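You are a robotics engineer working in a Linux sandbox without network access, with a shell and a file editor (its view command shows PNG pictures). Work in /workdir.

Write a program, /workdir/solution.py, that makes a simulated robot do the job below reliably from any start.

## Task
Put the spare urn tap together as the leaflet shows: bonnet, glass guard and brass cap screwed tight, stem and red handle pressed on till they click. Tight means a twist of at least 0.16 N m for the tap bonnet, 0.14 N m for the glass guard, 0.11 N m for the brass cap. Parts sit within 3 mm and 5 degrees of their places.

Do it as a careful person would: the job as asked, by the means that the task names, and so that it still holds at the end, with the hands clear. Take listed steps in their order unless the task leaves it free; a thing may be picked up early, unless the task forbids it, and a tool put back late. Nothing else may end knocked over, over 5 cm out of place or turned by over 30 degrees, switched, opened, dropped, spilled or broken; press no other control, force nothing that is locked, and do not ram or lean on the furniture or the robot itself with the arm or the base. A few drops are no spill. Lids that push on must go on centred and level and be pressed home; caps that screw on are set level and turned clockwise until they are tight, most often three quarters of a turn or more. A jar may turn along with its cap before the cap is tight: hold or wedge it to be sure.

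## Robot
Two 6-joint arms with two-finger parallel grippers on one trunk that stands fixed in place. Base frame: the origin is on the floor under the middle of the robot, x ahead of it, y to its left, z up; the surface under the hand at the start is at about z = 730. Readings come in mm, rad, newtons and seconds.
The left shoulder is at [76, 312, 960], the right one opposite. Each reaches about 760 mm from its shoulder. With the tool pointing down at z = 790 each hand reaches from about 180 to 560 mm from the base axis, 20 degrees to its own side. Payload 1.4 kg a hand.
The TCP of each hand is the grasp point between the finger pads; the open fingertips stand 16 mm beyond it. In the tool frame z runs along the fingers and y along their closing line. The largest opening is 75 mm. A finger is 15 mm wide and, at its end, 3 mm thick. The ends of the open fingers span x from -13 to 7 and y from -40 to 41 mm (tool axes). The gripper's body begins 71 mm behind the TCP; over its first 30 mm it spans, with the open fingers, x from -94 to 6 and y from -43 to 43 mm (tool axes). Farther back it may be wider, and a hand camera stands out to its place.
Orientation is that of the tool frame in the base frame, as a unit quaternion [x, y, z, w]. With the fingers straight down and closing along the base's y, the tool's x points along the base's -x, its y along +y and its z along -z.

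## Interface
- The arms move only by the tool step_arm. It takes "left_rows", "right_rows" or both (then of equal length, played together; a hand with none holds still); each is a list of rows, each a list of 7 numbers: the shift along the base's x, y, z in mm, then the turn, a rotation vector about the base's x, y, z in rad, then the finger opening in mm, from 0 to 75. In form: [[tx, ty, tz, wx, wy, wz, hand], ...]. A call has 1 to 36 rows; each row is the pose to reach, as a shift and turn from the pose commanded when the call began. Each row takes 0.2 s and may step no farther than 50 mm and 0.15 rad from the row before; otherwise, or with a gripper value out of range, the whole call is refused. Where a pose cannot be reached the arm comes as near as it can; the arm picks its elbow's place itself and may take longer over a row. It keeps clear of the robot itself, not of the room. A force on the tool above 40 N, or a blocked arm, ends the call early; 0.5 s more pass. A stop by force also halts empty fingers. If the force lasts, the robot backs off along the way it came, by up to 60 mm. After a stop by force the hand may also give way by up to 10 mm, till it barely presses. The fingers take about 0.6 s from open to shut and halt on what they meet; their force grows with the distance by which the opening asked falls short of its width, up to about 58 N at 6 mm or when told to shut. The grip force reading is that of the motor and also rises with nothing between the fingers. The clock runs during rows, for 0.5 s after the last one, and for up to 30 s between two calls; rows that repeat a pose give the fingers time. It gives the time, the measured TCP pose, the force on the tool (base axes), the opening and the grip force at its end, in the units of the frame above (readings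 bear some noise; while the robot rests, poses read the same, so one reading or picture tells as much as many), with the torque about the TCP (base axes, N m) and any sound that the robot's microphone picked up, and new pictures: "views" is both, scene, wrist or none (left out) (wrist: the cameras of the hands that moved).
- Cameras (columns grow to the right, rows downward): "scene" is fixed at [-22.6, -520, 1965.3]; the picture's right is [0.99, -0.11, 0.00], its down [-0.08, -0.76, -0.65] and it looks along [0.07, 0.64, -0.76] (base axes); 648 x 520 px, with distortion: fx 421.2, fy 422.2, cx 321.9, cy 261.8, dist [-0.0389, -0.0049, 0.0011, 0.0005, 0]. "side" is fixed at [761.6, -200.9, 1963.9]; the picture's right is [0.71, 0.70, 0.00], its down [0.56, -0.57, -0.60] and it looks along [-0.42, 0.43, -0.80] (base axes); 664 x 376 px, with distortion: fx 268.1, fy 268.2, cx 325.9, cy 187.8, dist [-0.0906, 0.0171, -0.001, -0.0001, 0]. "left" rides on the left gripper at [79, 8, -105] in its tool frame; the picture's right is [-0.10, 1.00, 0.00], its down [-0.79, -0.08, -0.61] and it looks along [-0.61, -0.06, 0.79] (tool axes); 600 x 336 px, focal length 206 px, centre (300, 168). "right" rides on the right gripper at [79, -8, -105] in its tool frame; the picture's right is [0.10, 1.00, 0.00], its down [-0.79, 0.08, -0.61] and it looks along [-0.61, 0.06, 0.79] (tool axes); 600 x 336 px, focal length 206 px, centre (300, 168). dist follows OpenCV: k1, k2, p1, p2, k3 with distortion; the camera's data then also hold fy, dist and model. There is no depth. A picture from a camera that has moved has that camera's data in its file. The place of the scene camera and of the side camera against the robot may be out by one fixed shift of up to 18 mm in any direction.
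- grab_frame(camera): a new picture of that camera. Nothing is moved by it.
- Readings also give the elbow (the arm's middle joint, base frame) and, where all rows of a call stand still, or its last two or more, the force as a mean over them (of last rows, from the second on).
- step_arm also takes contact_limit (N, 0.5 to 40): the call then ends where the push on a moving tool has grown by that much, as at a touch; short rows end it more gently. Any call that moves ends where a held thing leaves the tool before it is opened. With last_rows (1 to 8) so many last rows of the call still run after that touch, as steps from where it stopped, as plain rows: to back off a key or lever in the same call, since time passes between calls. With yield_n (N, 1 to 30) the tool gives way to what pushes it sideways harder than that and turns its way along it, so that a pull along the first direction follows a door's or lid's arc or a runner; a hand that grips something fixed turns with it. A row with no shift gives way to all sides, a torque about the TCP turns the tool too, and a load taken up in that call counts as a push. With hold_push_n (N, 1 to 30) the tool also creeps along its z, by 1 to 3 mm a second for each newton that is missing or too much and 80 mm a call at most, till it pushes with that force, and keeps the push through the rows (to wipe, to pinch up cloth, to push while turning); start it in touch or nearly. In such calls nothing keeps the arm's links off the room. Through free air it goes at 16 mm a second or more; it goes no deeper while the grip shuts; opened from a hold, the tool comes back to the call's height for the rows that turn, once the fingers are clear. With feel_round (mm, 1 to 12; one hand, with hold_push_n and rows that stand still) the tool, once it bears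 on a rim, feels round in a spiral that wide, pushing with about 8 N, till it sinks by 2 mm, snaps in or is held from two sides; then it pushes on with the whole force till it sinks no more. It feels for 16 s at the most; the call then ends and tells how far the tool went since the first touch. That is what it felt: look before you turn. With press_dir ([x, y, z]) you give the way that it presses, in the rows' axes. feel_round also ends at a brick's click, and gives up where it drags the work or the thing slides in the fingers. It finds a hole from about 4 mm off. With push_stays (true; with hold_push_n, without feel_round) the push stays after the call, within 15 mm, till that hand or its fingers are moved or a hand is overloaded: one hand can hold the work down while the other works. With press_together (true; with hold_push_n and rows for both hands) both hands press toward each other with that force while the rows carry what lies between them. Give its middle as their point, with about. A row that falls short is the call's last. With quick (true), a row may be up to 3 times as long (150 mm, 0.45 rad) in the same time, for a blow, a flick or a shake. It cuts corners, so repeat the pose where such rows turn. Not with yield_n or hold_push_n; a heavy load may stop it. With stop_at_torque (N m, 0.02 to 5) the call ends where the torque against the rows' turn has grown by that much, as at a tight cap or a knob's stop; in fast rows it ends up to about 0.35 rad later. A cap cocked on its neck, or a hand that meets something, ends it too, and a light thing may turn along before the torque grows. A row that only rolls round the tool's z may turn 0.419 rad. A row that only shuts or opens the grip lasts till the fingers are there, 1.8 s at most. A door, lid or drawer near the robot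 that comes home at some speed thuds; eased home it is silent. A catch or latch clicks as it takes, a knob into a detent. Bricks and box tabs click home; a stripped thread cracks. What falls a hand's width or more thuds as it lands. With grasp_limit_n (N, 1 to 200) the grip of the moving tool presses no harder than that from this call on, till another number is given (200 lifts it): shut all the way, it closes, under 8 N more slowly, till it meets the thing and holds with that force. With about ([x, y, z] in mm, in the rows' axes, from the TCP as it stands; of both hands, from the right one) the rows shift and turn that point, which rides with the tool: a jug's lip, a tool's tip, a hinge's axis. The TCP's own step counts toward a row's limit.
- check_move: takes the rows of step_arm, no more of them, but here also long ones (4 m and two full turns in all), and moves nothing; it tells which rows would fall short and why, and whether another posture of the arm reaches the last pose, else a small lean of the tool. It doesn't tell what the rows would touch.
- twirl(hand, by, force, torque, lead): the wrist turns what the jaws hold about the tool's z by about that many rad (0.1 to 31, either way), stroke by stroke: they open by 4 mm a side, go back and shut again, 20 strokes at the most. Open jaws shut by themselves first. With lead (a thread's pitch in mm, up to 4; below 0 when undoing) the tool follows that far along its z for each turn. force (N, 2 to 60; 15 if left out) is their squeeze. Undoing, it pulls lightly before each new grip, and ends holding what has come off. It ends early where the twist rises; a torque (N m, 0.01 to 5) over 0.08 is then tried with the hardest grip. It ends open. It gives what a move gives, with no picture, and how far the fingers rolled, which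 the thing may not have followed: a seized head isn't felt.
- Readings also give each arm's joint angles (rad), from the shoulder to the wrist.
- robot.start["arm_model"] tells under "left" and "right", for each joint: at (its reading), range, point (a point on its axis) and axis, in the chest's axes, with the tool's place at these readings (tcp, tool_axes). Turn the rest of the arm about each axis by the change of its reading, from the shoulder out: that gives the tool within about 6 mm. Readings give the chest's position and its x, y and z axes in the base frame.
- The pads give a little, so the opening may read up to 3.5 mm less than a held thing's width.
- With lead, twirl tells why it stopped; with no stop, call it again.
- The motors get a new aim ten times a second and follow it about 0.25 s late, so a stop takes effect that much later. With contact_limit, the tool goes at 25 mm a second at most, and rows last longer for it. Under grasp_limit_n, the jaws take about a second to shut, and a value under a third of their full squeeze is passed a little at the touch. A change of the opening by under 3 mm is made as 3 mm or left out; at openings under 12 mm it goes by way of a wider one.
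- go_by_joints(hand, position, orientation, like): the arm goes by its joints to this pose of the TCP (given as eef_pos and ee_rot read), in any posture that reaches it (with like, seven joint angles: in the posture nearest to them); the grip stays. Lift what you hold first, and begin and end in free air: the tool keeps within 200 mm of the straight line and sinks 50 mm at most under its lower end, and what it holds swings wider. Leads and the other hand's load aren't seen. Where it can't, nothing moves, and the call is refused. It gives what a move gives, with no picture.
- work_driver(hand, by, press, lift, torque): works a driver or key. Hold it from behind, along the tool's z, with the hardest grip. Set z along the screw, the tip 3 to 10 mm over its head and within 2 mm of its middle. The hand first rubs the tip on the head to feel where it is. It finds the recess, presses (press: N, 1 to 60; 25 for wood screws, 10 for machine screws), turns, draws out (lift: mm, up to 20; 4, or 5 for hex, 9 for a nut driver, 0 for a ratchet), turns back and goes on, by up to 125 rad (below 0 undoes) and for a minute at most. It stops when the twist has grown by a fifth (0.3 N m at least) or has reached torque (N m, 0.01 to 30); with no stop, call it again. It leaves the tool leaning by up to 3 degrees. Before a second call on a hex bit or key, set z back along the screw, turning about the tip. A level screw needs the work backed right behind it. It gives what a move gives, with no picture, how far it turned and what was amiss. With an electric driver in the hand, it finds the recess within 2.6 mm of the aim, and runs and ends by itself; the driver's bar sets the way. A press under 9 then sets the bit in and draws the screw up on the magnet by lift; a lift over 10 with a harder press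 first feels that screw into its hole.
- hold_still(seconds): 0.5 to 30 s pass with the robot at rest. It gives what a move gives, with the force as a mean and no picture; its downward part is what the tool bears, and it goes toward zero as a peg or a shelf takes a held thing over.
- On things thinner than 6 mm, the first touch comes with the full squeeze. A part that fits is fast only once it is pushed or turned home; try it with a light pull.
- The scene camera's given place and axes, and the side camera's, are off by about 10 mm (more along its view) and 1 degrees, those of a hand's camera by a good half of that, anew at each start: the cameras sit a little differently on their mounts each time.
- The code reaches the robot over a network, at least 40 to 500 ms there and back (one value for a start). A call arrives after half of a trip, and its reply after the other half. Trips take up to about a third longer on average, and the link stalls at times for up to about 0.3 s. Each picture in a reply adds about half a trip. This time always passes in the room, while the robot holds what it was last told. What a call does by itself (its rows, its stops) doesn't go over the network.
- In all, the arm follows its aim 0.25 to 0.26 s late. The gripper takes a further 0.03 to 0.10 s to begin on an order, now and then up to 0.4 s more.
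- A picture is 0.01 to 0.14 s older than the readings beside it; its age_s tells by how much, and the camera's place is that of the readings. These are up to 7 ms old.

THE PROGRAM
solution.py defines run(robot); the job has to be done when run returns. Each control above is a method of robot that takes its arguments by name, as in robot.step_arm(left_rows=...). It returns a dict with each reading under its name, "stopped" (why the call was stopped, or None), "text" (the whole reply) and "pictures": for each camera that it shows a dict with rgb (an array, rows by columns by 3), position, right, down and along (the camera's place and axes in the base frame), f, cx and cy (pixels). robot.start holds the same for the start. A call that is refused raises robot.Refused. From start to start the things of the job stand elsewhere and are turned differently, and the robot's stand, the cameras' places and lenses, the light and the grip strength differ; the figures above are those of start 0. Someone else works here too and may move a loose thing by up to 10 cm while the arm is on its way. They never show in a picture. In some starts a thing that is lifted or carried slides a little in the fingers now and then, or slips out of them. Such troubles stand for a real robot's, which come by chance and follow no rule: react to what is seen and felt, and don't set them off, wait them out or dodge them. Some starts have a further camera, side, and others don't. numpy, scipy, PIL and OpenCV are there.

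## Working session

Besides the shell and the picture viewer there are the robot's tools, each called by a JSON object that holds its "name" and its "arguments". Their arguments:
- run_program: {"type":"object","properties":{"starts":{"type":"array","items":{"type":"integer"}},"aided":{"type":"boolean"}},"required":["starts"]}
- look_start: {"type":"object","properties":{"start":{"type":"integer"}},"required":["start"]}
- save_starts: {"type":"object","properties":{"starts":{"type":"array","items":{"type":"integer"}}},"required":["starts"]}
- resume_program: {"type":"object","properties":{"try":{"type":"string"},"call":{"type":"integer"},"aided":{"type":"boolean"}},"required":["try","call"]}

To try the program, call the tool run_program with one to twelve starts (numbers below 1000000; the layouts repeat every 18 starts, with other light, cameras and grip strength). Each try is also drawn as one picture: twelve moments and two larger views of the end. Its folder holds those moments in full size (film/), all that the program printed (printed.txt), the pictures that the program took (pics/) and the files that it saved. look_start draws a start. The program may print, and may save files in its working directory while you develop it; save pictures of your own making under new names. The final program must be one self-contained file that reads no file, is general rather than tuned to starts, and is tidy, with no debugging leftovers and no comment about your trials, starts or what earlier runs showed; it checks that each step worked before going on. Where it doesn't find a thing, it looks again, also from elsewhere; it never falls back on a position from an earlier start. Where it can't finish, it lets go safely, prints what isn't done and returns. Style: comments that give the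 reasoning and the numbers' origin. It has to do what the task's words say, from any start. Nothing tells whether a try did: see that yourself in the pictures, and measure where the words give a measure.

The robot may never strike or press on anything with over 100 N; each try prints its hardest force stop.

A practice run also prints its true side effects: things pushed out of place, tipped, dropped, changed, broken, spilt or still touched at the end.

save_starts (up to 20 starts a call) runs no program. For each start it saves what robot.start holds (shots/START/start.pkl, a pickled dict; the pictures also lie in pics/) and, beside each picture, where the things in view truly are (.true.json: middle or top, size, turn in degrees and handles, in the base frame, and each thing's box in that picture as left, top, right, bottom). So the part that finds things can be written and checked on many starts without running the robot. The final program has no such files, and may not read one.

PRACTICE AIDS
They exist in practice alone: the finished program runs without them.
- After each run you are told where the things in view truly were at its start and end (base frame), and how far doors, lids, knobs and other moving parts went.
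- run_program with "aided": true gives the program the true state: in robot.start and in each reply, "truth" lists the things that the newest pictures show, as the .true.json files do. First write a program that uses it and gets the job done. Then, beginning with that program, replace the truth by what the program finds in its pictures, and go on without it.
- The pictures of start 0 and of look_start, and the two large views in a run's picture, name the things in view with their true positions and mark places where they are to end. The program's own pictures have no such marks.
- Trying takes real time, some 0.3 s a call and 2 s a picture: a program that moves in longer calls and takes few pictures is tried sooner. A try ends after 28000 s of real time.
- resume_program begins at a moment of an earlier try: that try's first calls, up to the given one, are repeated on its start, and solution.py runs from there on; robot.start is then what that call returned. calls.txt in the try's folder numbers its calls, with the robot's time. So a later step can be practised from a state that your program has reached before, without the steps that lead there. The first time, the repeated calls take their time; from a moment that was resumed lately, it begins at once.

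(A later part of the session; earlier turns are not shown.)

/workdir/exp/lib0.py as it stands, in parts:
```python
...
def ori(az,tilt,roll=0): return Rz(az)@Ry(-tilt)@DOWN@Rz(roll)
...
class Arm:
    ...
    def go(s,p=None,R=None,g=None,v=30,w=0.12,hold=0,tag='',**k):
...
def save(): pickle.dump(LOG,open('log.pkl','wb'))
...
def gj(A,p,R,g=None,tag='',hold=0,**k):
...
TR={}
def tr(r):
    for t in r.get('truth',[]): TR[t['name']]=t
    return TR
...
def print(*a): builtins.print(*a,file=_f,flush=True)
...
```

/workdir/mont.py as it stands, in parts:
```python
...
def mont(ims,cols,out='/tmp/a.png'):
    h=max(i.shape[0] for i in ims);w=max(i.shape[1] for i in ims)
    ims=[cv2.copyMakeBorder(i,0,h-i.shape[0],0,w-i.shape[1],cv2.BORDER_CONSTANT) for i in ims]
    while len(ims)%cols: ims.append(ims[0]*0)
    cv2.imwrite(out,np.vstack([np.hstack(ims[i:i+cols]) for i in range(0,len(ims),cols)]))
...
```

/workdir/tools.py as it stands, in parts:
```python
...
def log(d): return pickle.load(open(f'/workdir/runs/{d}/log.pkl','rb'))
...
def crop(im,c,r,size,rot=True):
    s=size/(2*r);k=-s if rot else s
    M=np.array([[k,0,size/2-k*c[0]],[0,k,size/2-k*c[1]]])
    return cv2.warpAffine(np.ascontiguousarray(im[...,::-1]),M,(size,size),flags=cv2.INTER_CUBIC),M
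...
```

```bash
cd /workdir; cat tools.py dev.py mont.py exp/lib0.py exp/e2.py
```

```text
import json,glob,pickle,numpy as np
def truth(s):
    T={}
    for f in glob.glob(f'shots/{s}/pics/*.true.json'):
        for t in json.load(open(f))['things']:
            T.setdefault(t['name'],t)
    return T
import cv2
def ray(p,u,v):
    K=np.array([[p['f'],0,p['cx']],[0,p.get('fy',p['f']),p['cy']],[0,0,1]])
    n=cv2.undistortPoints(np.array([[[u,v]]],float),K,np.array(p.get('dist',[0]*5),float))[0,0]
    return np.array(p['position']),n[0]*np.array(p['right'])+n[1]*np.array(p['down'])+np.array(p['along'])
def onz(p,u,v,z):
    o,d=ray(p,u,v); return o+d*(z-o[2])/d[2]
def start(s): return pickle.load(open(f'shots/{s}/start.pkl','rb'))
def log(d): return pickle.load(open(f'/workdir/runs/{d}/log.pkl','rb'))
def proj(p,X):
    X=np.atleast_2d(X)-p['position'];z=X@p['along']
    return np.stack([p['cx']+p['f']*(X@p['right'])/z,p['cy']+p['f']*(X@p['down'])/z],-1)
def crop(im,c,r,size,rot=True):
    s=size/(2*r);k=-s if rot else s
    M=np.array([[k,0,size/2-k*c[0]],[0,k,size/2-k*c[1]]])
    return cv2.warpAffine(np.ascontiguousarray(im[...,::-1]),M,(size,size),flags=cv2.INTER_CUBIC),M
from mont import mont
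np.set_printoptions(suppress=True,precision=2,linewidth=200)
# loads the src modules into one namespace for offline work
import glob,sys,os
sys.path.insert(0,'/workdir')
from tools import *
for _f in sorted(glob.glob('/workdir/src/[a-y]_*.py')): exec(compile(open(_f).read(),_f,'exec'))
def draw(view,items,c=None,r=None,size=400,gam=0.7):
    im=np.clip(255*(np.maximum(view.image,0)/1.35)**gam,0,255).astype('uint8')
    if c is None:
        s=size/600;M=np.array([[-s,0,599*s],[0,-s,335*s]]);o=cv2.warpAffine(im[...,::-1].copy(),M,(size,int(336*s)),flags=cv2.INTER_CUBIC)
    else:
        d=(c-view.T[:3,3])@view.T[:3,2];o,M=crop(im,view.project(c),r*view.f/d,size)
    for shape,T in items:
        e=Edges(shape,T,view,500)
        for uv,ou in zip(e.uv,e.outer):
            x,y=np.round(M@[uv[0],uv[1],1]).astype(int)
            if 0<=x<o.shape[1] and 0<=y<o.shape[0]: o[y:y+1+(size>=380),x:x+1+(size>=380)]=(0,255,0) if ou else (255,0,255)
    return o
def tool_of(r,h): return pose(r[h+'_eef_pos'],Rotation.from_quat(r[h+'_ee_rot']).as_matrix())
def cam_of(c): return pose(c['position'],Rotation.from_matrix(np.array([c['right'],c['down'],c['along']]).T).as_matrix())
def mount_of(r,h): return inv(tool_of(r,h))@cam_of(r['pictures'][h])
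def learn(build,th,sig,groups,reaches=(5,3,3,2,2,1.5,1.5,1.5),quiet=False):
    """build(th,arg)->solids ; groups: dicts views=[(view,arg)],prior,doubt,T"""
    keys=[k for k in th if sig.get(k,sig.get('*',0))>0];th0=dict(th);S=np.array([sig.get(k,sig.get('*',0)) for k in keys]);n=len(keys)
    for reach in reaches:
        cache={};A=np.diag(1/S**2);b=np.array([th0[k]-th[k] for k in keys])/S**2;back=[]
        for G in groups:
            K=np.linalg.inv(G['doubt']@G['doubt'].T+1e-9*np.eye(6));H=np.zeros((6+n,6+n));g=np.zeros(6+n);sup=[]
            for view,arg in G['views']:
                if arg not in cache:
                    so=build(th,arg);sh=Shape(so)
                    D=np.stack([(np.vstack([c for _,c in build({**th,k:th[k]+0.01},arg)])-sh.corners)/0.01 for k in keys],-1)
                    idx=norm(sh.ends[:,:,None]-sh.corners,axis=3).argmin(2);cache[arg]=sh,D,idx
                sh,D,idx=cache[arg];e=Edges(sh,G['T'],view,400,creases=reach<=3 and G.get('creases',True))
                if len(e.uv)<6: continue
                off,st=e.measure(reach);J=e.slopes(G['T'][:3,3]);P=carry(inv(G['T']),e.points)
                d=sh.ends[:,1]-sh.ends[:,0];t=np.clip(((P[:,None]-sh.ends[:,0])*d).sum(2)/(d*d).sum(1),0,1)
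                k=norm(sh.ends[:,0]+t[...,None]*d-P[:,None],axis=2).argmin(1);t=t[np.arange(len(k)),k][:,None,None]
                Js=np.einsum('ni,nik->nk',J[:,:3]@G['T'][:3,:3],D[idx[k,0]]*(1-t)+D[idx[k,1]]*t)
                q=(e.uv-view.centre)/view.f
                for nm,col in (('bias',e.outer*1.),('df',(q*e.normals).sum(1)),('k1',view.f*(q*q).sum(1)*(q*e.normals).sum(1))):
                    if nm in keys: Js[:,keys.index(nm)]=col;off=off-col*th[nm]
                J=np.c_[J,Js];w=st*min(1,e.step/6)/0.16/(1+(off/(0.6*reach))**2)**2
                H+=J.T@(J*w[:,None]);g+=J.T@(w*off);sup+=list((st*np.exp(-.5*off**2))[e.outer])
            G['sup']=np.mean(sup) if sup else 0;G['H']=H[:6,:6].copy()
            H[:6,:6]+=K;g[:6]+=K@twist_to(G['T'],G['prior']);Hi=np.linalg.inv(H[:6,:6])
            A+=H[6:,6:]-H[6:,:6]@Hi@H[:6,6:];b+=g[6:]-H[6:,:6]@Hi@g[:6];back.append((Hi,H[:6,6:],g[:6]))
        d=np.linalg.solve(A,b)
        for k,v in zip(keys,d): th[k]+=v
        for G,(Hi,B,g) in zip(groups,back): G['T']=moved(G['T'],Hi@(g-B@d))
    sd=np.sqrt(np.diag(np.linalg.inv(A)))
    if not quiet: print(' '.join(f'{k}={th[k]:.2f}({s:.2f})' for k,s in zip(keys,sd)),'sup',np.percentile([G['sup'] for G in groups],[0,10,50,90]))
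    return th
import sys,cv2,numpy as np
# usage: mont.py cols scale rot180 files...
def mont(ims,cols,out='/tmp/a.png'):
    h=max(i.shape[0] for i in ims);w=max(i.shape[1] for i in ims)
    ims=[cv2.copyMakeBorder(i,0,h-i.shape[0],0,w-i.shape[1],cv2.BORDER_CONSTANT) for i in ims]
    while len(ims)%cols: ims.append(ims[0]*0)
    cv2.imwrite(out,np.vstack([np.hstack(ims[i:i+cols]) for i in range(0,len(ims),cols)]))
if __name__=='__main__':
    cols=int(sys.argv[1]);sc=float(sys.argv[2]);rot=int(sys.argv[3]);ims=[]
    for f in sys.argv[4:]:
        im=cv2.imread(f)
        if rot: im=im[::-1,::-1].copy()
        im=cv2.resize(im,None,fx=sc,fy=sc,interpolation=cv2.INTER_CUBIC if sc>1 else cv2.INTER_AREA)
        cv2.putText(im,f.split('/')[-1][:-4],(3,12),0,0.4,(0,255,255),1);ims.append(im)
    mont(ims,cols)
import numpy as np, cv2, pickle, time
from scipy.spatial.transform import Rotation as Rot
def rv(v): return Rot.from_rotvec(np.asarray(v,float)).as_matrix()
def logm(R): return Rot.from_matrix(R).as_rotvec()
def Rx(a): return rv([np.radians(a),0,0])
def Ry(a): return rv([0,np.radians(a),0])
def Rz(a): return rv([0,0,np.radians(a)])
DOWN=np.diag([-1.,1,-1])
def ori(az,tilt,roll=0): return Rz(az)@Ry(-tilt)@DOWN@Rz(roll)
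LOG=[]
class Arm:
    def __init__(s,robot,h):
        s.robot=robot;s.h=h;s.upd(robot.start);s.cp=s.p.copy();s.cR=s.R.copy();s.g=75. if s.op>70 else 0.
    def upd(s,r):
        s.r=r;h=s.h
        s.p=np.array(r[h+'_eef_pos']);s.R=Rot.from_quat(r[h+'_ee_rot']).as_matrix();s.f=np.array(r[h+'_force']);s.op=r[h+'_opening'];s.q=np.array(r[h+'_joint angles']);s.tq=np.array(r[h+'_torque'])
    def go(s,p=None,R=None,g=None,v=30,w=0.12,hold=0,tag='',**k):
        p=s.cp if p is None else np.array(p,float);R=s.cR if R is None else R;g=s.g if g is None else g
        d=p-s.cp;t=logm(R@s.cR.T)
        n=max(1,int(np.ceil(max(np.linalg.norm(d)/v,np.linalg.norm(t)/w))))
        n=min(n,36-hold)
        rows=[[*map(float,d*i/n),*map(float,t*i/n),float(g)] for i in range(1,n+1)]
        rows+=[rows[-1]]*hold
        r=s.robot.step_arm(**{s.h+'_rows':rows},**k)
        s.cp=p.copy();s.cR=R;s.g=g;s.upd(r)
        s.rep(tag)
        return r
    def rep(s,tag=''):
        r=s.r
        print(tag,s.h,'t',r['time_s'],'cmd',s.cp.round(1),'err',(s.p-s.cp).round(1),np.degrees(logm(s.R@s.cR.T)).round(1),'F',s.f,'T',s.tq,'op',s.op,r[s.h+'_grasp_force'],'q',s.q.round(2),r['stopped'])
        LOG.append(dict(tag=tag,h=s.h,cp=s.cp.copy(),cR=s.cR.copy(),r=r))
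def save(): pickle.dump(LOG,open('log.pkl','wb'))
SIDE={'left':1,'right':-1}
R0=np.array([[0,0,1.],[0,1,0],[-1,0,0]])
LO=np.array([-2.5,-1.53,0.035,-1.535,-1.535,-2.059]);HI=np.array([2.5,2.059,3.05,1.535,1.535,2.059])
def ik(h,p,R):
    W=p-166.25*R[:,2]-44*R[:,0]-np.array([60,300*SIDE[h],960.])
    az=np.arctan2(W[1],W[0])
    pitch,yaw,roll=Rot.from_matrix(rv([0,0,-az])@R@R0.T).as_euler('YZX')
    r=np.hypot(W[0],W[1])-20-74*np.cos(pitch);z=W[2]+74*np.sin(pitch)
    l1,l2=264.,np.hypot(245,60);c=(r*r+z*z-l1*l1-l2*l2)/(2*l1*l2)
    if abs(c)>1: return None
    e=np.arccos(c);q1=np.arctan2(r,z)-np.arctan2(l2*np.sin(e),l1+l2*np.cos(e));q2=e+np.arctan2(60,245)
    return np.array([az,q1,q2,pitch-q1-q2+np.pi/2,yaw,roll])
def fk(h,q):
    A=rv([0,0,q[0]]);p=np.array([60,300*SIDE[h],960.])+A@[20,0,0]
    A=A@rv([0,q[1],0]);p=p+A@[0,0,264];A=A@rv([0,q[2]-np.pi/2,0]);p=p+A@[245,0,60]
    A=A@rv([0,q[3],0]);p=p+A@[74,0,0];A=A@rv([0,0,q[4]])@rv([q[5],0,0])@R0
    return p+A@[44,0,166.25],A
def canon(h,q):
    s=SIDE[h];return np.array([-s*q[0],q[1],q[3],q[4],s*(q[5]-np.pi/2),-s*q[6]])
def ok(h,p,R,m=0.08):
    q=ik(h,np.array(p,float),R);return q is not None and (q>LO+m).all() and (q<HI-m).all() and q[2]>0.6
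def gj(A,p,R,g=None,tag='',hold=0,**k):
    "joint-space move"
    p=np.array(p,float);g=A.g if g is None else g
    qa=ik(A.h,A.cp,A.cR);qb=ik(A.h,p,R)
    for n in range(1,35):
        P=[fk(A.h,qa+(qb-qa)*i/n) for i in range(n+1)]
        if all(np.linalg.norm(a[0]-b[0])<45 and np.linalg.norm(logm(a[1]@A.cR.T)-logm(b[1]@A.cR.T))<0.14 for a,b in zip(P,P[1:])): break
    rows=[[*map(float,a-A.cp),*map(float,logm(b@A.cR.T)),float(g)] for a,b in P[1:]];rows+=[rows[-1]]*hold
    r=A.robot.step_arm(**{A.h+'_rows':rows},**k);A.cp=p;A.cR=R;A.g=g;A.upd(r);A.rep(tag);return r
def azim(h,p): return np.degrees(np.arctan2(p[1]-300*SIDE[h],p[0]-60))
TR={}
def tr(r):
    for t in r.get('truth',[]): TR[t['name']]=t
    return TR
import builtins
_f=open('out.txt','a')
def print(*a): builtins.print(*a,file=_f,flush=True)
np.set_printoptions(suppress=True,precision=2,linewidth=200)
def run(robot):
    tr(robot.start);rng=np.random.default_rng(int(robot.start['left_eef_pos'][0]*10))
    A={h:Arm(robot,h) for h in SIDE}
    for h in SIDE: gj(A[h],[260,SIDE[h]*440,960],ori(0,0))
    for h in SIDE:
        a=A[h];s=SIDE[h]
        for y,az,g in ((340,0,75),(200,-15,0),(90,-30,75)):
            tr(gj(a,[450,s*y,900],ori(s*az,5),g=g,views='wrist',tag='over',hold=2))
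        names=['silicone seat','tap stem','tap spring','tap bonnet','red tap handle'] if h=='left' else ['rubber bush','sight glass tube','glass guard','brass cap']
        for n in names:
            if n not in TR: continue
            c=np.array(TR[n]['centre']);az=azim(h,c)+rng.uniform(-30,30)
            near=min(np.linalg.norm(c[:2]-np.array(TR[m]['centre'][:2]))-r for m,r in (('tap service stand',60),('sight glass tube',0)))
            p=c+Rz(az)@[10,0,0];p[2]=795 if near>85 else 860
            for t in range(10,70,5):
                if ok(h,p,ori(az,t)) and ok(h,[p[0],p[1],880],ori(az,t)):
                    gj(a,[p[0],p[1],880],ori(az,t));tr(gj(a,p,ori(az,t),views='wrist',tag=n,hold=1));gj(a,[p[0],p[1],880],ori(az,t));break
        c=np.array(TR['tap service stand']['centre']);k=0
        for i in range(300):
            az=azim(h,c)+rng.uniform(-70,70);t=rng.uniform(0,50);R=ori(az,t,rng.uniform(-25,25))
            d=R@np.array([-0.4,0,0.92]);p=np.array([c[0],c[1],790])-d*rng.uniform(160,240)-R@[79,0,-105]
            if p[2]>860 and ok(h,p,R) and ok(h,p+[0,0,30],R):
                gj(a,p+[0,0,30],R,g=75);tr(gj(a,p,R,views='wrist',tag='stand',hold=1));gj(a,p+[0,0,30],R);k+=1
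                if k==6: break
        gj(a,[330,s*300,900],ori(0,0))
        gj(a,[300,s*440,800],ori(s*20,0))
        for g in (75,40,20,0): a.go(g=g,hold=3,views='wrist',tag='fing')
        gj(a,[260,s*440,960],ori(0,0),g=75)
    a=A['left'];gj(a,[380,30,900],ori(-40,20),tag='fine')
    if abs(robot.start['left_eef_pos'][0]-252.8)<0.2:
      for i in range(3): a.go(hold=4,tag='fine')
      for ax in range(3):
        for sg in (1,-1):
            for i in range(7): a.go(a.cp+np.eye(3)[ax]*sg,tag='fine')
    save()
```

```bash
cd /workdir; cat exp/learn_fingers.py exp/errmodel.py exp/learn_parts.py; ls runs/003_start0 runs/002_start0 pics | head -40
```

```text
exec(open('/workdir/dev.py').read())
ZS=[16,11,-11,-22,-40,-53.6,-62.3]
def build(t,op):
    out=[]
    for s in (1,-1):
        sec=[]
        for k in range(7):
            z=t[f'z{k}'];xf=4.4+t["lean"]*(16-z)/75
            sec.append(np.array([[xf,s*(op/2+t[f'i{k}']),z],[xf,s*(op/2+t[f't{k}']),z],[t[f'b{k}'],s*(op/2+t[f'j{k}']),z],[t[f'b{k}'],s*(op/2+t[f'j{k}']+1.2),z]]))
        out+=[('finger',np.vstack(p)) for p in zip(sec,sec[1:])]
    out.append(('finger',box((-10,t['bx']),(op/2-t['by'],op/2+t['t6']-1),(t['z6']-7,t['bz']))))
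    return out
th=dict(lean=2.4,bx=6.5,by=33.5,bz=-63.6)
for k,(i,t,b,j) in enumerate(zip([0,.3,.9,2,4,5.5,6],[2.7,3.6,7,11,18,23,23.1],[-5.9,-11.4,-30.6,-40,-55.6,-78,-92],[0,0.2,0.5,1.6,2.8,4,6])): th.update({f'i{k}':i,f't{k}':t,f'b{k}':b,f'j{k}':j,f'z{k}':ZS[k]})
groups=[]
def mk(r,h,M):
    v=View(r['pictures'][h],M);op=round(r[h+'_opening'],1)
    if op>74.3: op=74.9
    v.screens=[(Shape([('finger',box((-94,12),(-70,70),(-100,-69)))]),np.eye(4))];return v,op
for s in range(18):
    for h in ('left','right'):
        r=start(s);M=mount_of(r,h);vs=[mk(r,h,M)]
        if s in (0,2,4,7,9,13): vs+=[mk(e['r'],h,M) for e in log(f'003_start{s}') if e['tag']=='fing' and e['h']==h]
        dbt=lever(-M[:3,3])@spread([3.5,3.5,8],0.35,M[:3,:3]);sh=Shape(build(th,vs[0][1]))
        best=max((Fit(sh,[vs[0][0]],np.eye(4),dbt,start=pose(M[:3,2]*d),reaches=(20,14,10,7,5,3)) for d in (-10,0,10)),key=lambda f:f.support)
        for v,_ in vs: v.screens=[(v.screens[0][0],best.T)]
        groups.append(dict(views=vs,prior=np.eye(4),doubt=dbt,T=best.T,s=s,h=h,M=M,creases=False))
sig={'*':3,'z0':0,'z1':0,'z3':0,'z4':0,'b6':0,'j6':0,'b5':0,**{f'i{k}':0 for k in range(1,7)}}
learn(build,th,sig,groups,reaches=(7,7,5,5,5,3,3,3,3,2,2,2,2,1.5,1.5))
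tw=np.array([twist_to(np.eye(4),G['T'])*[1,1,1,57.3,57.3,57.3] for G in groups]);print(tw.mean(0),tw.std(0))
tc=np.array([twist_to(np.eye(4),inv(G['M'])@inv(G['T'])@G['M'])*[1,1,1,57.3,57.3,57.3] for G in groups]);print(tc[::2].mean(0),tc[1::2].mean(0),tc.std(0),abs(tc).max(0))
pickle.dump({(G['s'],G['h']):inv(G['T'])@G['M'] for G in groups},open('/workdir/cal/mounts.pkl','wb'))
mont([draw(v,[(Shape(build(th,op)),G['T'])],np.array([0,0,-30.]),80,500) for G in (groups[8],) for v,op in G['views'][:3]],3)
exec(open('/workdir/dev.py').read())
from scipy.optimize import minimize
O=pickle.load(open('/workdir/cal/obs.pkl','rb'));CH={'left':Chain(np.array([60,300,960.])),'right':Chain(np.array([60,-300,960.]))}
lab=['q012']*3+['q345']*3+['r0','r12','r12','r3','r4','r5','g1','g2','g3','g4','b3','b4']+['toolt']*3+['toolr']*3+['basexy']*2+['basez']+['baser']*3+(['sin012']*3+['sin345']*3)*2
names=['eps_t','eps_r','eps_q012','eps_q345','fit_t','fit_r']+sorted(set(lab));idx=[names.index(l) for l in lab]
n=len(idx);D=[]
for s,(F,obs) in O.items():
    rows=[];ys=[];Rs=[];own=[];Bs=[];Ls=[]
    for j,o in enumerate(obs):
        q=CH[o['h']].solve(o['Tr']);B=CH[o['h']].error_twists(q);tw=twist_to(o['Tr'],o['Tt']);Bs.append(B[:,:6])
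        for k,H,g in o['ms']:
            Lv=lever(F[k][:3,3]-o['Tt'][:3,3]);Hi=np.linalg.inv(H+np.diag([1e-4]*3+[1e-1]*3));z=Hi@g
            A=np.zeros((6,2*n+9));a=0 if o['h']=='left' else n
            A[:,a:a+n]=Lv@B;A[:,2*n+3*k:2*n+3*k+3]=-np.eye(6)[:,[0,1,5]]
            rows.append(A);ys.append(Lv@tw-z);Rs.append(Hi);own.append(j);Ls.append(Lv)
    D.append((np.vstack(rows),np.concatenate(ys),Rs,np.array(own),Bs,Ls))
from scipy.linalg import block_diag,cho_factor,cho_solve
def nll(l,show=False):
    sg=np.exp(l);P=np.r_[sg[idx],sg[idx],[0.5,0.5,0.4*DEG]*3]**2;tot=0
    for A,y,Rs,own,Bs,Ls in D:
        C=(A*P)@A.T+block_diag(*[R+np.diag([sg[4]**2]*3+[(sg[5]*DEG)**2]*3) for R in Rs])
        for j,B in enumerate(Bs):
            ii=np.flatnonzero(own==j);Lv=np.vstack([Ls[i] for i in ii]);G=Lv@np.c_[spread(sg[0],sg[1]),B*sg[[2]*3+[3]*3]]
            sl=slice(ii[0]*6,ii[-1]*6+6);C[sl,sl]+=G@G.T
        c=cho_factor(C);al=cho_solve(c,y);tot+=0.5*y@al+np.log(np.diag(c[0])).sum()
        if show:
            x=P*(A.T@al)
            for a in (0,n): print(' '.join(f'{v:4.1f}' for v in x[a:a+30]))
    return tot
r=minimize(nll,np.log([.3,.1,.05,.1,.3,.2]+[.7]*(len(names)-6)),method='L-BFGS-B',bounds=[(-5,3)]*len(names),options=dict(maxiter=30))
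print(r.fun,dict(zip(names,np.exp(r.x).round(2).tolist())));nll(r.x,True)
exec(open('/workdir/dev.py').read())
MO=pickle.load(open('/workdir/cal/mounts.pkl','rb'));O=pickle.load(open('/workdir/cal/obs.pkl','rb'))
def rounded(x,y,z0,z1,r):
    return np.vstack([box((-x,x),(-y+r,y-r),(z0+r,z1-r)),box((-x+r,x-r),(-y,y),(z0+r,z1-r)),box((-x+r,x-r),(-y+r,y-r),(z0,z1))])
P={
'silicone seat':(lambda t,a:[('white',lathe([(-t['h'],t['r0']),(t['z1'],t['r']),(t['h'],t['r'])]))],dict(h=14,r0=7.5,z1=-9,r=10.5)),
'tap stem':(lambda t,a:[('black',lathe([(-t['h'],t['r0']),(t['z0']+1,t['r0'])])),('black',lathe([(t['z0'],t['rc']),(t['z1'],t['rc'])])),('black',lathe([(t['z1']-1,t['r']),(t['h'],t['r'])]))],dict(h=28.5,r0=3.7,r=3.7,rc=8,z0=-14,z1=-11)),
'tap spring':(lambda t,a:[('chrome',lathe([(-t['h'],t['r']),(t['h'],t['r'])]))],dict(h=8,r=7)),
'tap bonnet':(lambda t,a:[('black',lathe([(-t['h'],t['r']),(t['z0'],t['r']),(t['z1'],t['r1'])])),('black',lathe([(t['z1']-1,t['r2']),(t['z3'],t['r3']),(t['h'],t['r4'])]))],dict(h=20,r=17.5,z0=1,z1=5,r1=13,r2=12,z3=18,r3=11,r4=9.5)),
'red tap handle':(lambda t,a:[('red',lathe([(-t['h'],t['r']),(t['z0'],t['r'])])),('red',rounded(t['x'],t['y'],t['z1'],t['h'],1.5))],dict(h=28,r=8,z0=-11,z1=-12,x=9,y=6)),
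'rubber bush':(lambda t,a:[('orange',lathe([(-t['h'],t['r0']),(t['h'],t['r'])]))],dict(h=7,r=10,r0=10)),
'sight glass tube':(lambda t,a:[('glass',lathe([(t['z0'],t['r']),(t['h'],t['r'])]))],dict(h=45,r=6.5,z0=-25)),
'glass guard':(lambda t,a:[('chrome',lathe([(-t['h'],t['r0']),(t['z0'],t['r0']),(t['z1'],t['r'])])),('chrome',lathe([(t['z1']-1,t['r']),(t['z2'],t['r'])])),('chrome',lathe([(t['z2']-1,t['r2']),(t['h'],t['r2'])]))],dict(h=48.5,r0=15.5,z0=-35,z1=-32,r=13,z2=38,r2=11.5)),
'brass cap':(lambda t,a:[('brass',lathe([(-t['h'],t['r']),(t['z1'],t['r']),(t['h'],t['r1'])]))],dict(h=8,r=15.5,z1=6.5,r1=14.5))}
VS={}
for s,(F,obs) in O.items():
    L=log(f'003_start{s}');VS[s]=[]
    for o in obs:
        if o['i']<0: continue
        r=L[o['i']]['r'];h=o['h'];v=View(r['pictures'][h],o['Tt']@MO[s,h]);v.screens=[(gripper(r[h+'_opening']),o['Tt']),(STAND,F[0])];v.tr={t['name']:t for t in r['truth']};v.tag=L[o['i']]['tag'];VS[s].append(v)
ims=[]
for n,(build,th) in P.items():
    groups=[];sh=Shape(build(th,0))
    for s in VS:
        vs=[v for v in VS[s] if n in v.tr and v.within(v.project(np.array(v.tr[n]['centre'])),25) and norm(v.T[:3,3]-v.tr[n]['centre'])<260]
        if not vs: continue
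        vs.sort(key=lambda v:norm(v.T[:3,3]-v.tr[n]['centre']));t=vs[0].tr[n];vs=[v for v in vs if v.tr[n]['centre']==t['centre']][:5]
        best=None
        for a in (np.arange(0,360,20) if t['tilt']>0 else [0]):
            R=turn(Z*a*DEG)@turn(X*t['tilt']*DEG);T=pose(t['centre'],R);db=spread(1.5,[10,10,10] if t['tilt'] else 1)
            if t['tilt'] and n!='red tap handle': db=spread(1.5,[10,10,0.1],R)
            f=Fit(sh,vs[:3],T,db,reaches=(7,5,3,2),most=120)
            if best is None or f.support>best[0].support: best=f,db
        for v in vs:
            f=Fit(sh,[v],best[0].T,spread(1.2,1),reaches=(3,2,2))
            if f.support>0.3 and f.seen>0.5: groups.append(dict(views=[(v,0)],prior=best[0].T,doubt=spread(1.2,1),T=f.T,s=s))
    print(n,len(groups),end=' ');learn(build,th,{'*':1.5,'h':0.3},groups,reaches=(3,3,3,2,2,2,1.5,1.5))
    sh=Shape(build(th,0));groups.sort(key=lambda G:norm(G['views'][0][0].T[:3,3]-G['T'][:3,3]))
    ims+=[draw(G['views'][0][0],[(sh,G['T'])],G['T'][:3,3],sh.radius*1.15,260) for G in groups[:2]]
mont(ims,6)
pics:

runs/002_start0:
calls.txt
film.png
log.pkl
printed.txt
solution.py

runs/003_start0:
calls.txt
film.png
log.pkl
out.txt
printed.txt
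solution.py
```

```bash
cd /workdir; export OMP_NUM_THREADS=1; cat > /tmp/l.py <<'E'
exec(open('/workdir/dev.py').read())
L=log('002_start0')
for i,e in enumerate(L): print(i,e['tag'],e['h'],e['cp'].round(),list(e['r'].get('pictures',{}).keys()))
E
python3 /tmp/l.py; cat shots/0/pics/000_scene.true.json | head -80
```

```text
0  left [560. 350. 950.] ['left']
1  left [720. 480. 930.] ['left']
2  left [720. 400. 930.] ['left']
3  left [720. 320. 930.] ['left']
4  left [720. 240. 930.] ['left']
5  left [675. 240. 850.] ['left']
6  left [675. 320. 850.] ['left']
7  left [675. 400. 850.] ['left']
8  left [675. 480. 850.] ['left']
9  left [480. 330. 850.] ['left']
10  left [450. 170. 840.] ['left']
11  left [600. 190. 820.] ['left']
12  left [540.  30. 900.] ['left']
13  left [540.   0. 860.] ['left']
14  left [300. 400. 950.] ['left']
15  right [ 520. -200.  920.] ['right']
16  right [ 590. -130.  830.] ['right']
17  right [ 450. -136.  810.] ['right']
18  right [ 450. -136.  880.] ['right']
19  right [490.  15. 860.] ['right']
{"time_s": 0.0, "things": [{"name": "tap service stand", "centre": [517.0, 15.0, 776.0], "size": [140.0, 128.0, 92.0], "yaw": 4.0, "tilt": 0, "foot_top_z": [730.0, 822.0], "box": [439, 352, 496, 403]}, {"name": "silicone seat", "centre": [557.0, 214.0, 752.0], "size": [21.0, 21.0, 28.0], "yaw": 139.0, "tilt": 0, "foot_top_z": [738.0, 766.0], "box": [456, 317, 464, 327]}, {"name": "tap spring", "centre": [608.0, 313.0, 746.0], "size": [14.0, 14.0, 16.0], "yaw": 50.0, "tilt": 0, "foot_top_z": [738.0, 754.0]}, {"name": "rubber bush", "centre": [430.0, -136.0, 745.0], "size": [20.0, 20.0, 14.0], "yaw": 41.0, "tilt": 0, "foot_top_z": [738.0, 752.0], "box": [451, 425, 459, 433]}, {"name": "sight glass tube", "centre": [473.0, -240.0, 783.0], "size": [13.0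, 13.0, 90.0], "yaw": -90.0, "tilt": 0, "foot_top_z": [738.0, 828.0], "box": [480, 452, 493, 466]}, {"name": "tap stem", "centre": [427.0, 319.0, 745.0], "size": [16.0, 16.0, 57.0], "yaw": 25.0, "tilt": 97, "foot_top_z": [734.0, 756.0], "box": [408, 299, 421, 305]}, {"name": "tap bonnet", "centre": [407.0, 168.0, 754.0], "size": [36.0, 36.0, 40.0], "yaw": 125.0, "tilt": 15, "foot_top_z": [730.0, 778.0], "box": [415, 333, 426, 345]}, {"name": "red tap handle", "centre": [570.0, 156.0, 741.0], "size": [18.0, 16.0, 56.0], "yaw": -134.0, "tilt": 84, "foot_top_z": [729.0, 753.0], "box": [459, 332, 476, 345]}, {"name": "glass guard", "centre": [557.0, -122.0, 750.0], "size": [31.0, 31.0, 97.0], "yaw": -45.0, "tilt": 90, "foot_top_z": [735.0, 766.0], "box": [485, 402, 507, 434]}, {"name": "brass cap", "centre": [516.0, -221.0, 746.0], "size": [32.0, 32.0, 16.0], "yaw": 33.0, "tilt": 0, "foot_top_z": [738.0, 754.0], "box": [488, 448, 500, 462]}]}
```

View /workdir/start0/pics/000_scene.png

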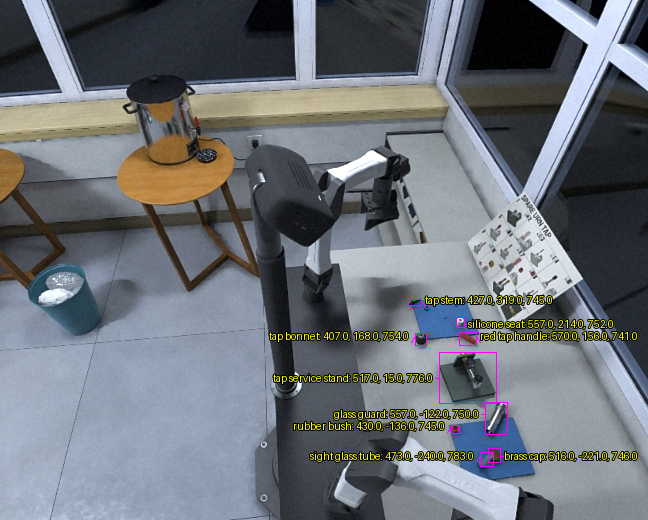

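```bash
cd /workdir; export OMP_NUM_THREADS=1; cat > /tmp/l.py <<'E'
exec(open('/workdir/dev.py').read())
L=log('002_start0')
ims=[cv2.resize(L[i]['r']['pictures']['left']['rgb'][::-1,::-1,::-1].copy(),None,fx=1.3,fy=1.3,interpolation=cv2.INTER_CUBIC) for i in (1,2,3,4,5,6,7,8)]
mont(ims,2)
E
python3 /tmp/l.py
```

```text
(no output)
```

View /tmp/a.png

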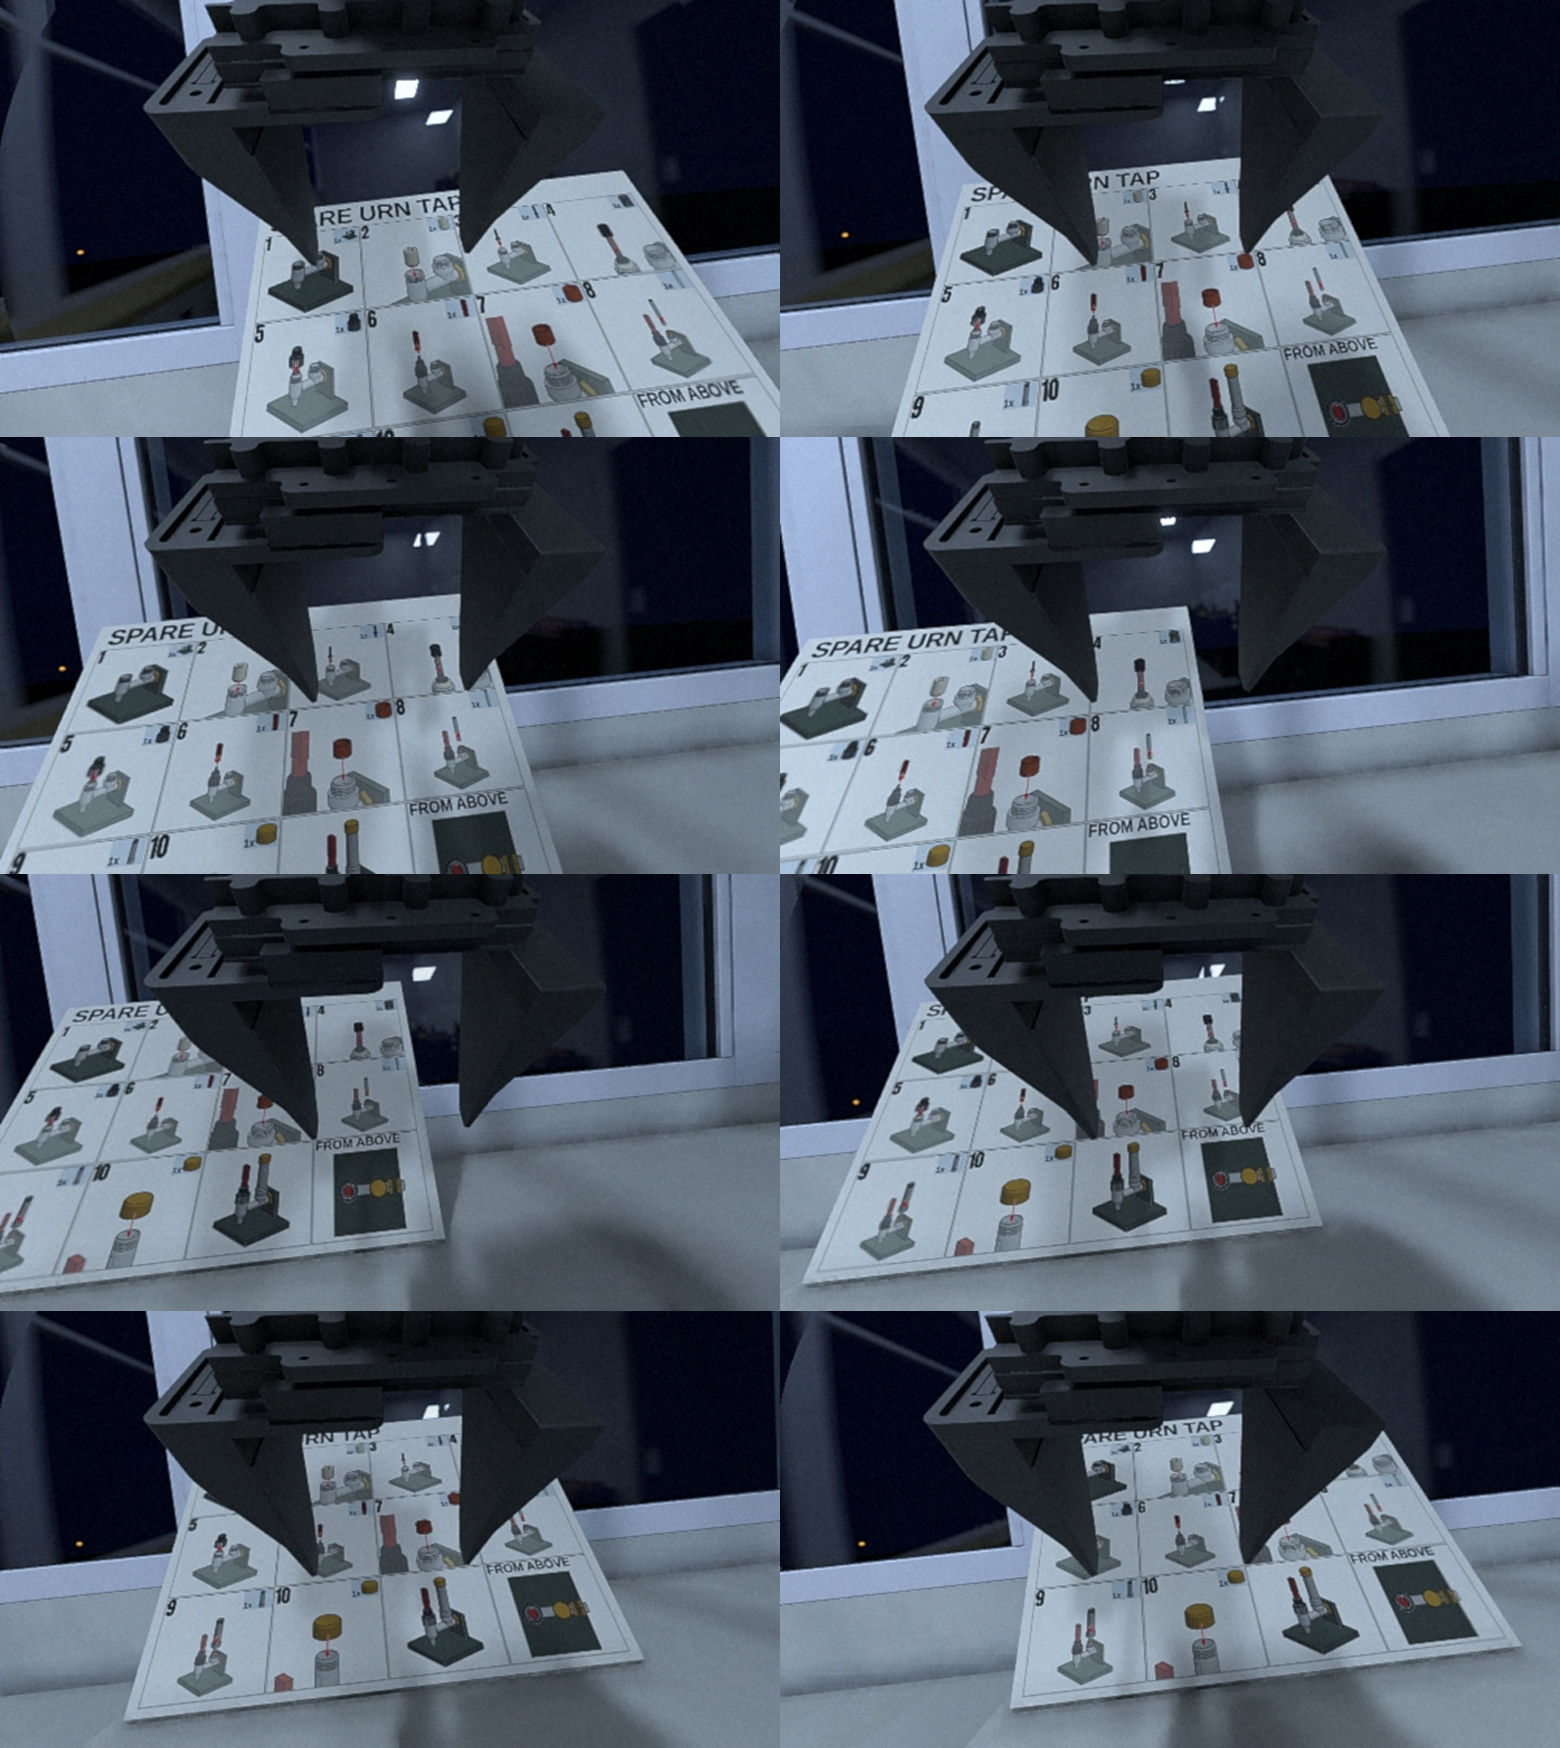

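```bash
cd /workdir; export OMP_NUM_THREADS=1; cat > /tmp/l.py <<'E'
exec(open('/workdir/dev.py').read())
L=log('002_start0')
def c(i,u,v,r):
    im=L[i]['r']['pictures']['left']['rgb'][::-1,::-1].copy()
    return crop(im,(u/1.3,v/1.3),r,450,rot=False)[0]
mont([c(2,1362-780,410,35),c(5,368,1190-874,35),c(6,1255-780,1180-874,35),c(2,1150-780,320,45),c(4,1110-780,780-437,45),c(5,250,1195-874,45)],3)
E
python3 /tmp/l.py
```

```text
(no output)
```

View /tmp/a.png

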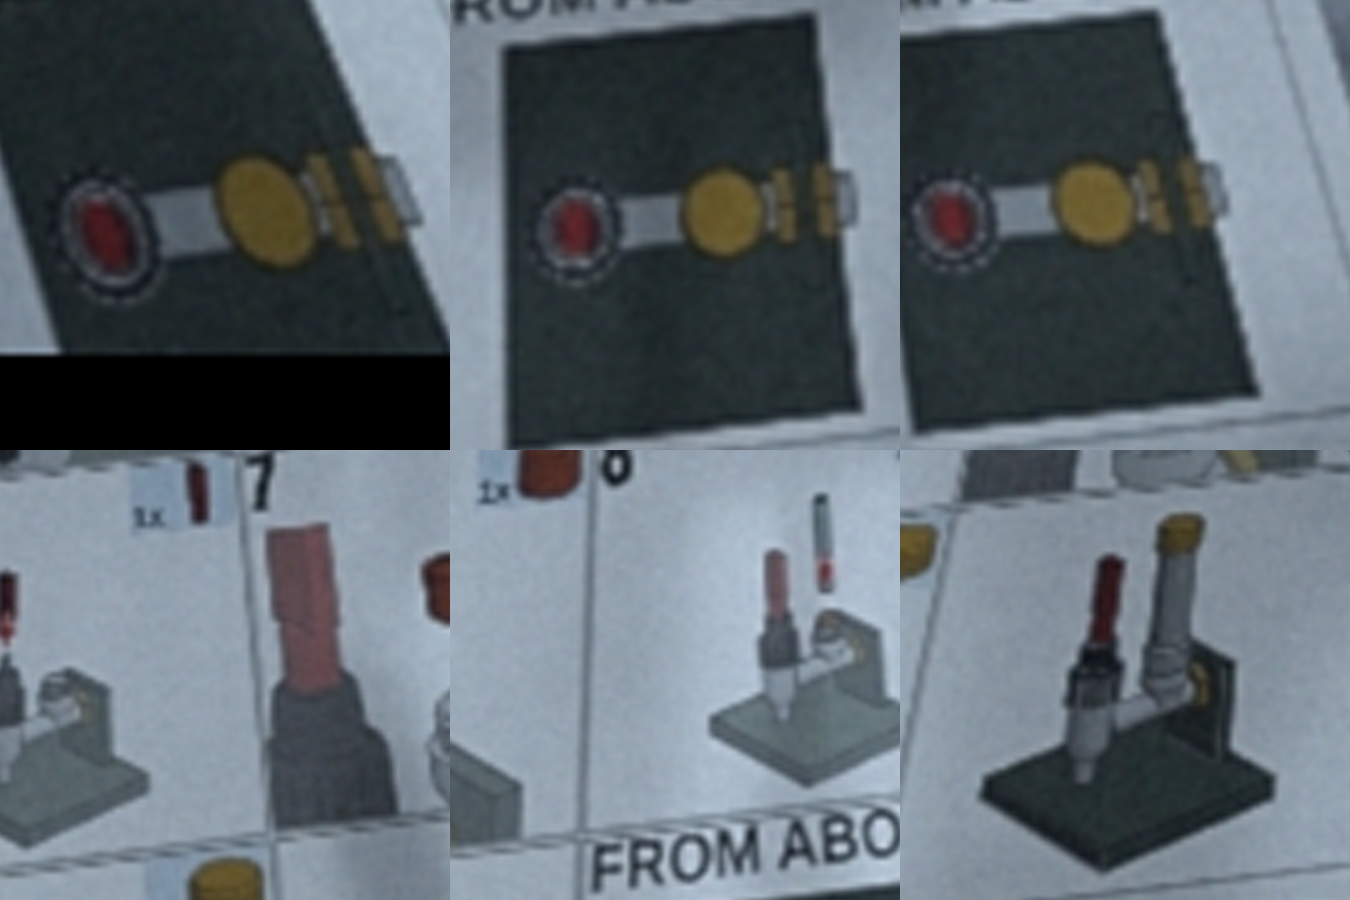

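```bash
cd /workdir; cat > exp/e3.py <<'E'
def run(robot):
    tr(robot.start)
    a=Arm(robot,'left')
    gj(a,[330,300,950],ori(0,0),g=0)
    gj(a,[505,125,860],ori(-20,12),g=0,hold=2)
    a.go([505,125,790],v=20,hold=2,tag='down')
    for i in range(10):
        r=a.go(a.cp+[0,0,-5],v=5,hold=2,tag='dn')
        if a.p[2]-a.cp[2]>5 or a.cp[2]<752: break
    a.go([505,125,756],hold=2,tag='level')
    for i in range(16):
        r=a.go(a.cp+[0,-5,0],v=5,hold=2,tag='push',views='wrist' if i%3==0 else 'none');tr(r)
        print(TR['tap service stand']['centre'],TR['tap service stand']['yaw'])
        if r['stopped']: break
    a.go(a.cp+[0,40,0],hold=2,tag='back')
    gj(a,[400,125,860],ori(-20,0),g=0,hold=2)
    a.go([350,60,780],ori(-35,0),v=20,hold=3,tag='over table')
    for i in range(16):
        r=a.go(a.cp+[0,0,-3.5],v=5,hold=2,tag='table')
        if r['stopped']: break
    a.go(a.cp+[0,0,60],hold=2)
    save()
E
cat exp/lib0.py exp/e3.py > solution.py
```

```text
(no output)
```

{"name": "run_program", "arguments": {"starts": [0], "aided": true}}

```text
start 0: the program ran to its end; ended at 83 s after 48 calls; force stops 0; side effects: none; picture: runs/004_start0/film.png
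truly, at the start (base frame, mm): tap service stand middle [517.0, 15.0, 776.0], turned 4.0 degrees; silicone seat middle [557.0, 214.0, 752.0], turned 139.0 degrees; tap spring middle [608.0, 313.0, 746.0], turned 50.0 degrees; rubber bush middle [430.0, -136.0, 745.0], turned 41.0 degrees; sight glass tube middle [473.0, -240.0, 783.0], turned -90.0 degrees; tap stem middle [427.0, 319.0, 745.0], turned 25.0 degrees; tap bonnet middle [407.0, 168.0, 754.0], turned 125.0 degrees; red tap handle middle [570.0, 156.0, 741.0], turned -134.0 degrees; glass guard middle [557.0, -122.0, 750.0], turned -45.0 degrees; brass cap middle [516.0, -221.0, 746.0], turned 33.0 degrees
truly, at the end (base frame, mm): tap service stand middle [517.0, 13.0, 776.0], turned 4.0 degrees; silicone seat middle [557.0, 214.0, 752.0], turned 139.0 degrees; tap spring middle [608.0, 313.0, 746.0], turned 50.0 degrees; rubber bush middle [430.0, -136.0, 745.0], turned 41.0 degrees; sight glass tube middle [473.0, -240.0, 783.0], turned -90.0 degrees; tap stem middle [427.0, 319.0, 745.0], turned 25.0 degrees; tap bonnet middle [407.0, 168.0, 754.0], turned 125.0 degrees; red tap handle middle [570.0, 156.0, 741.0], turned -134.0 degrees; glass guard middle [557.0, -122.0, 750.0], turned -45.0 degrees; brass cap middle [516.0, -221.0, 746.0], turned 33.0 degrees; first tap parts board middle [518.0, 250.0, 740.0], turned -90.0 degrees; second tap parts board middle [518.0, -200.0, 744.0], turned -90.0 degrees
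```

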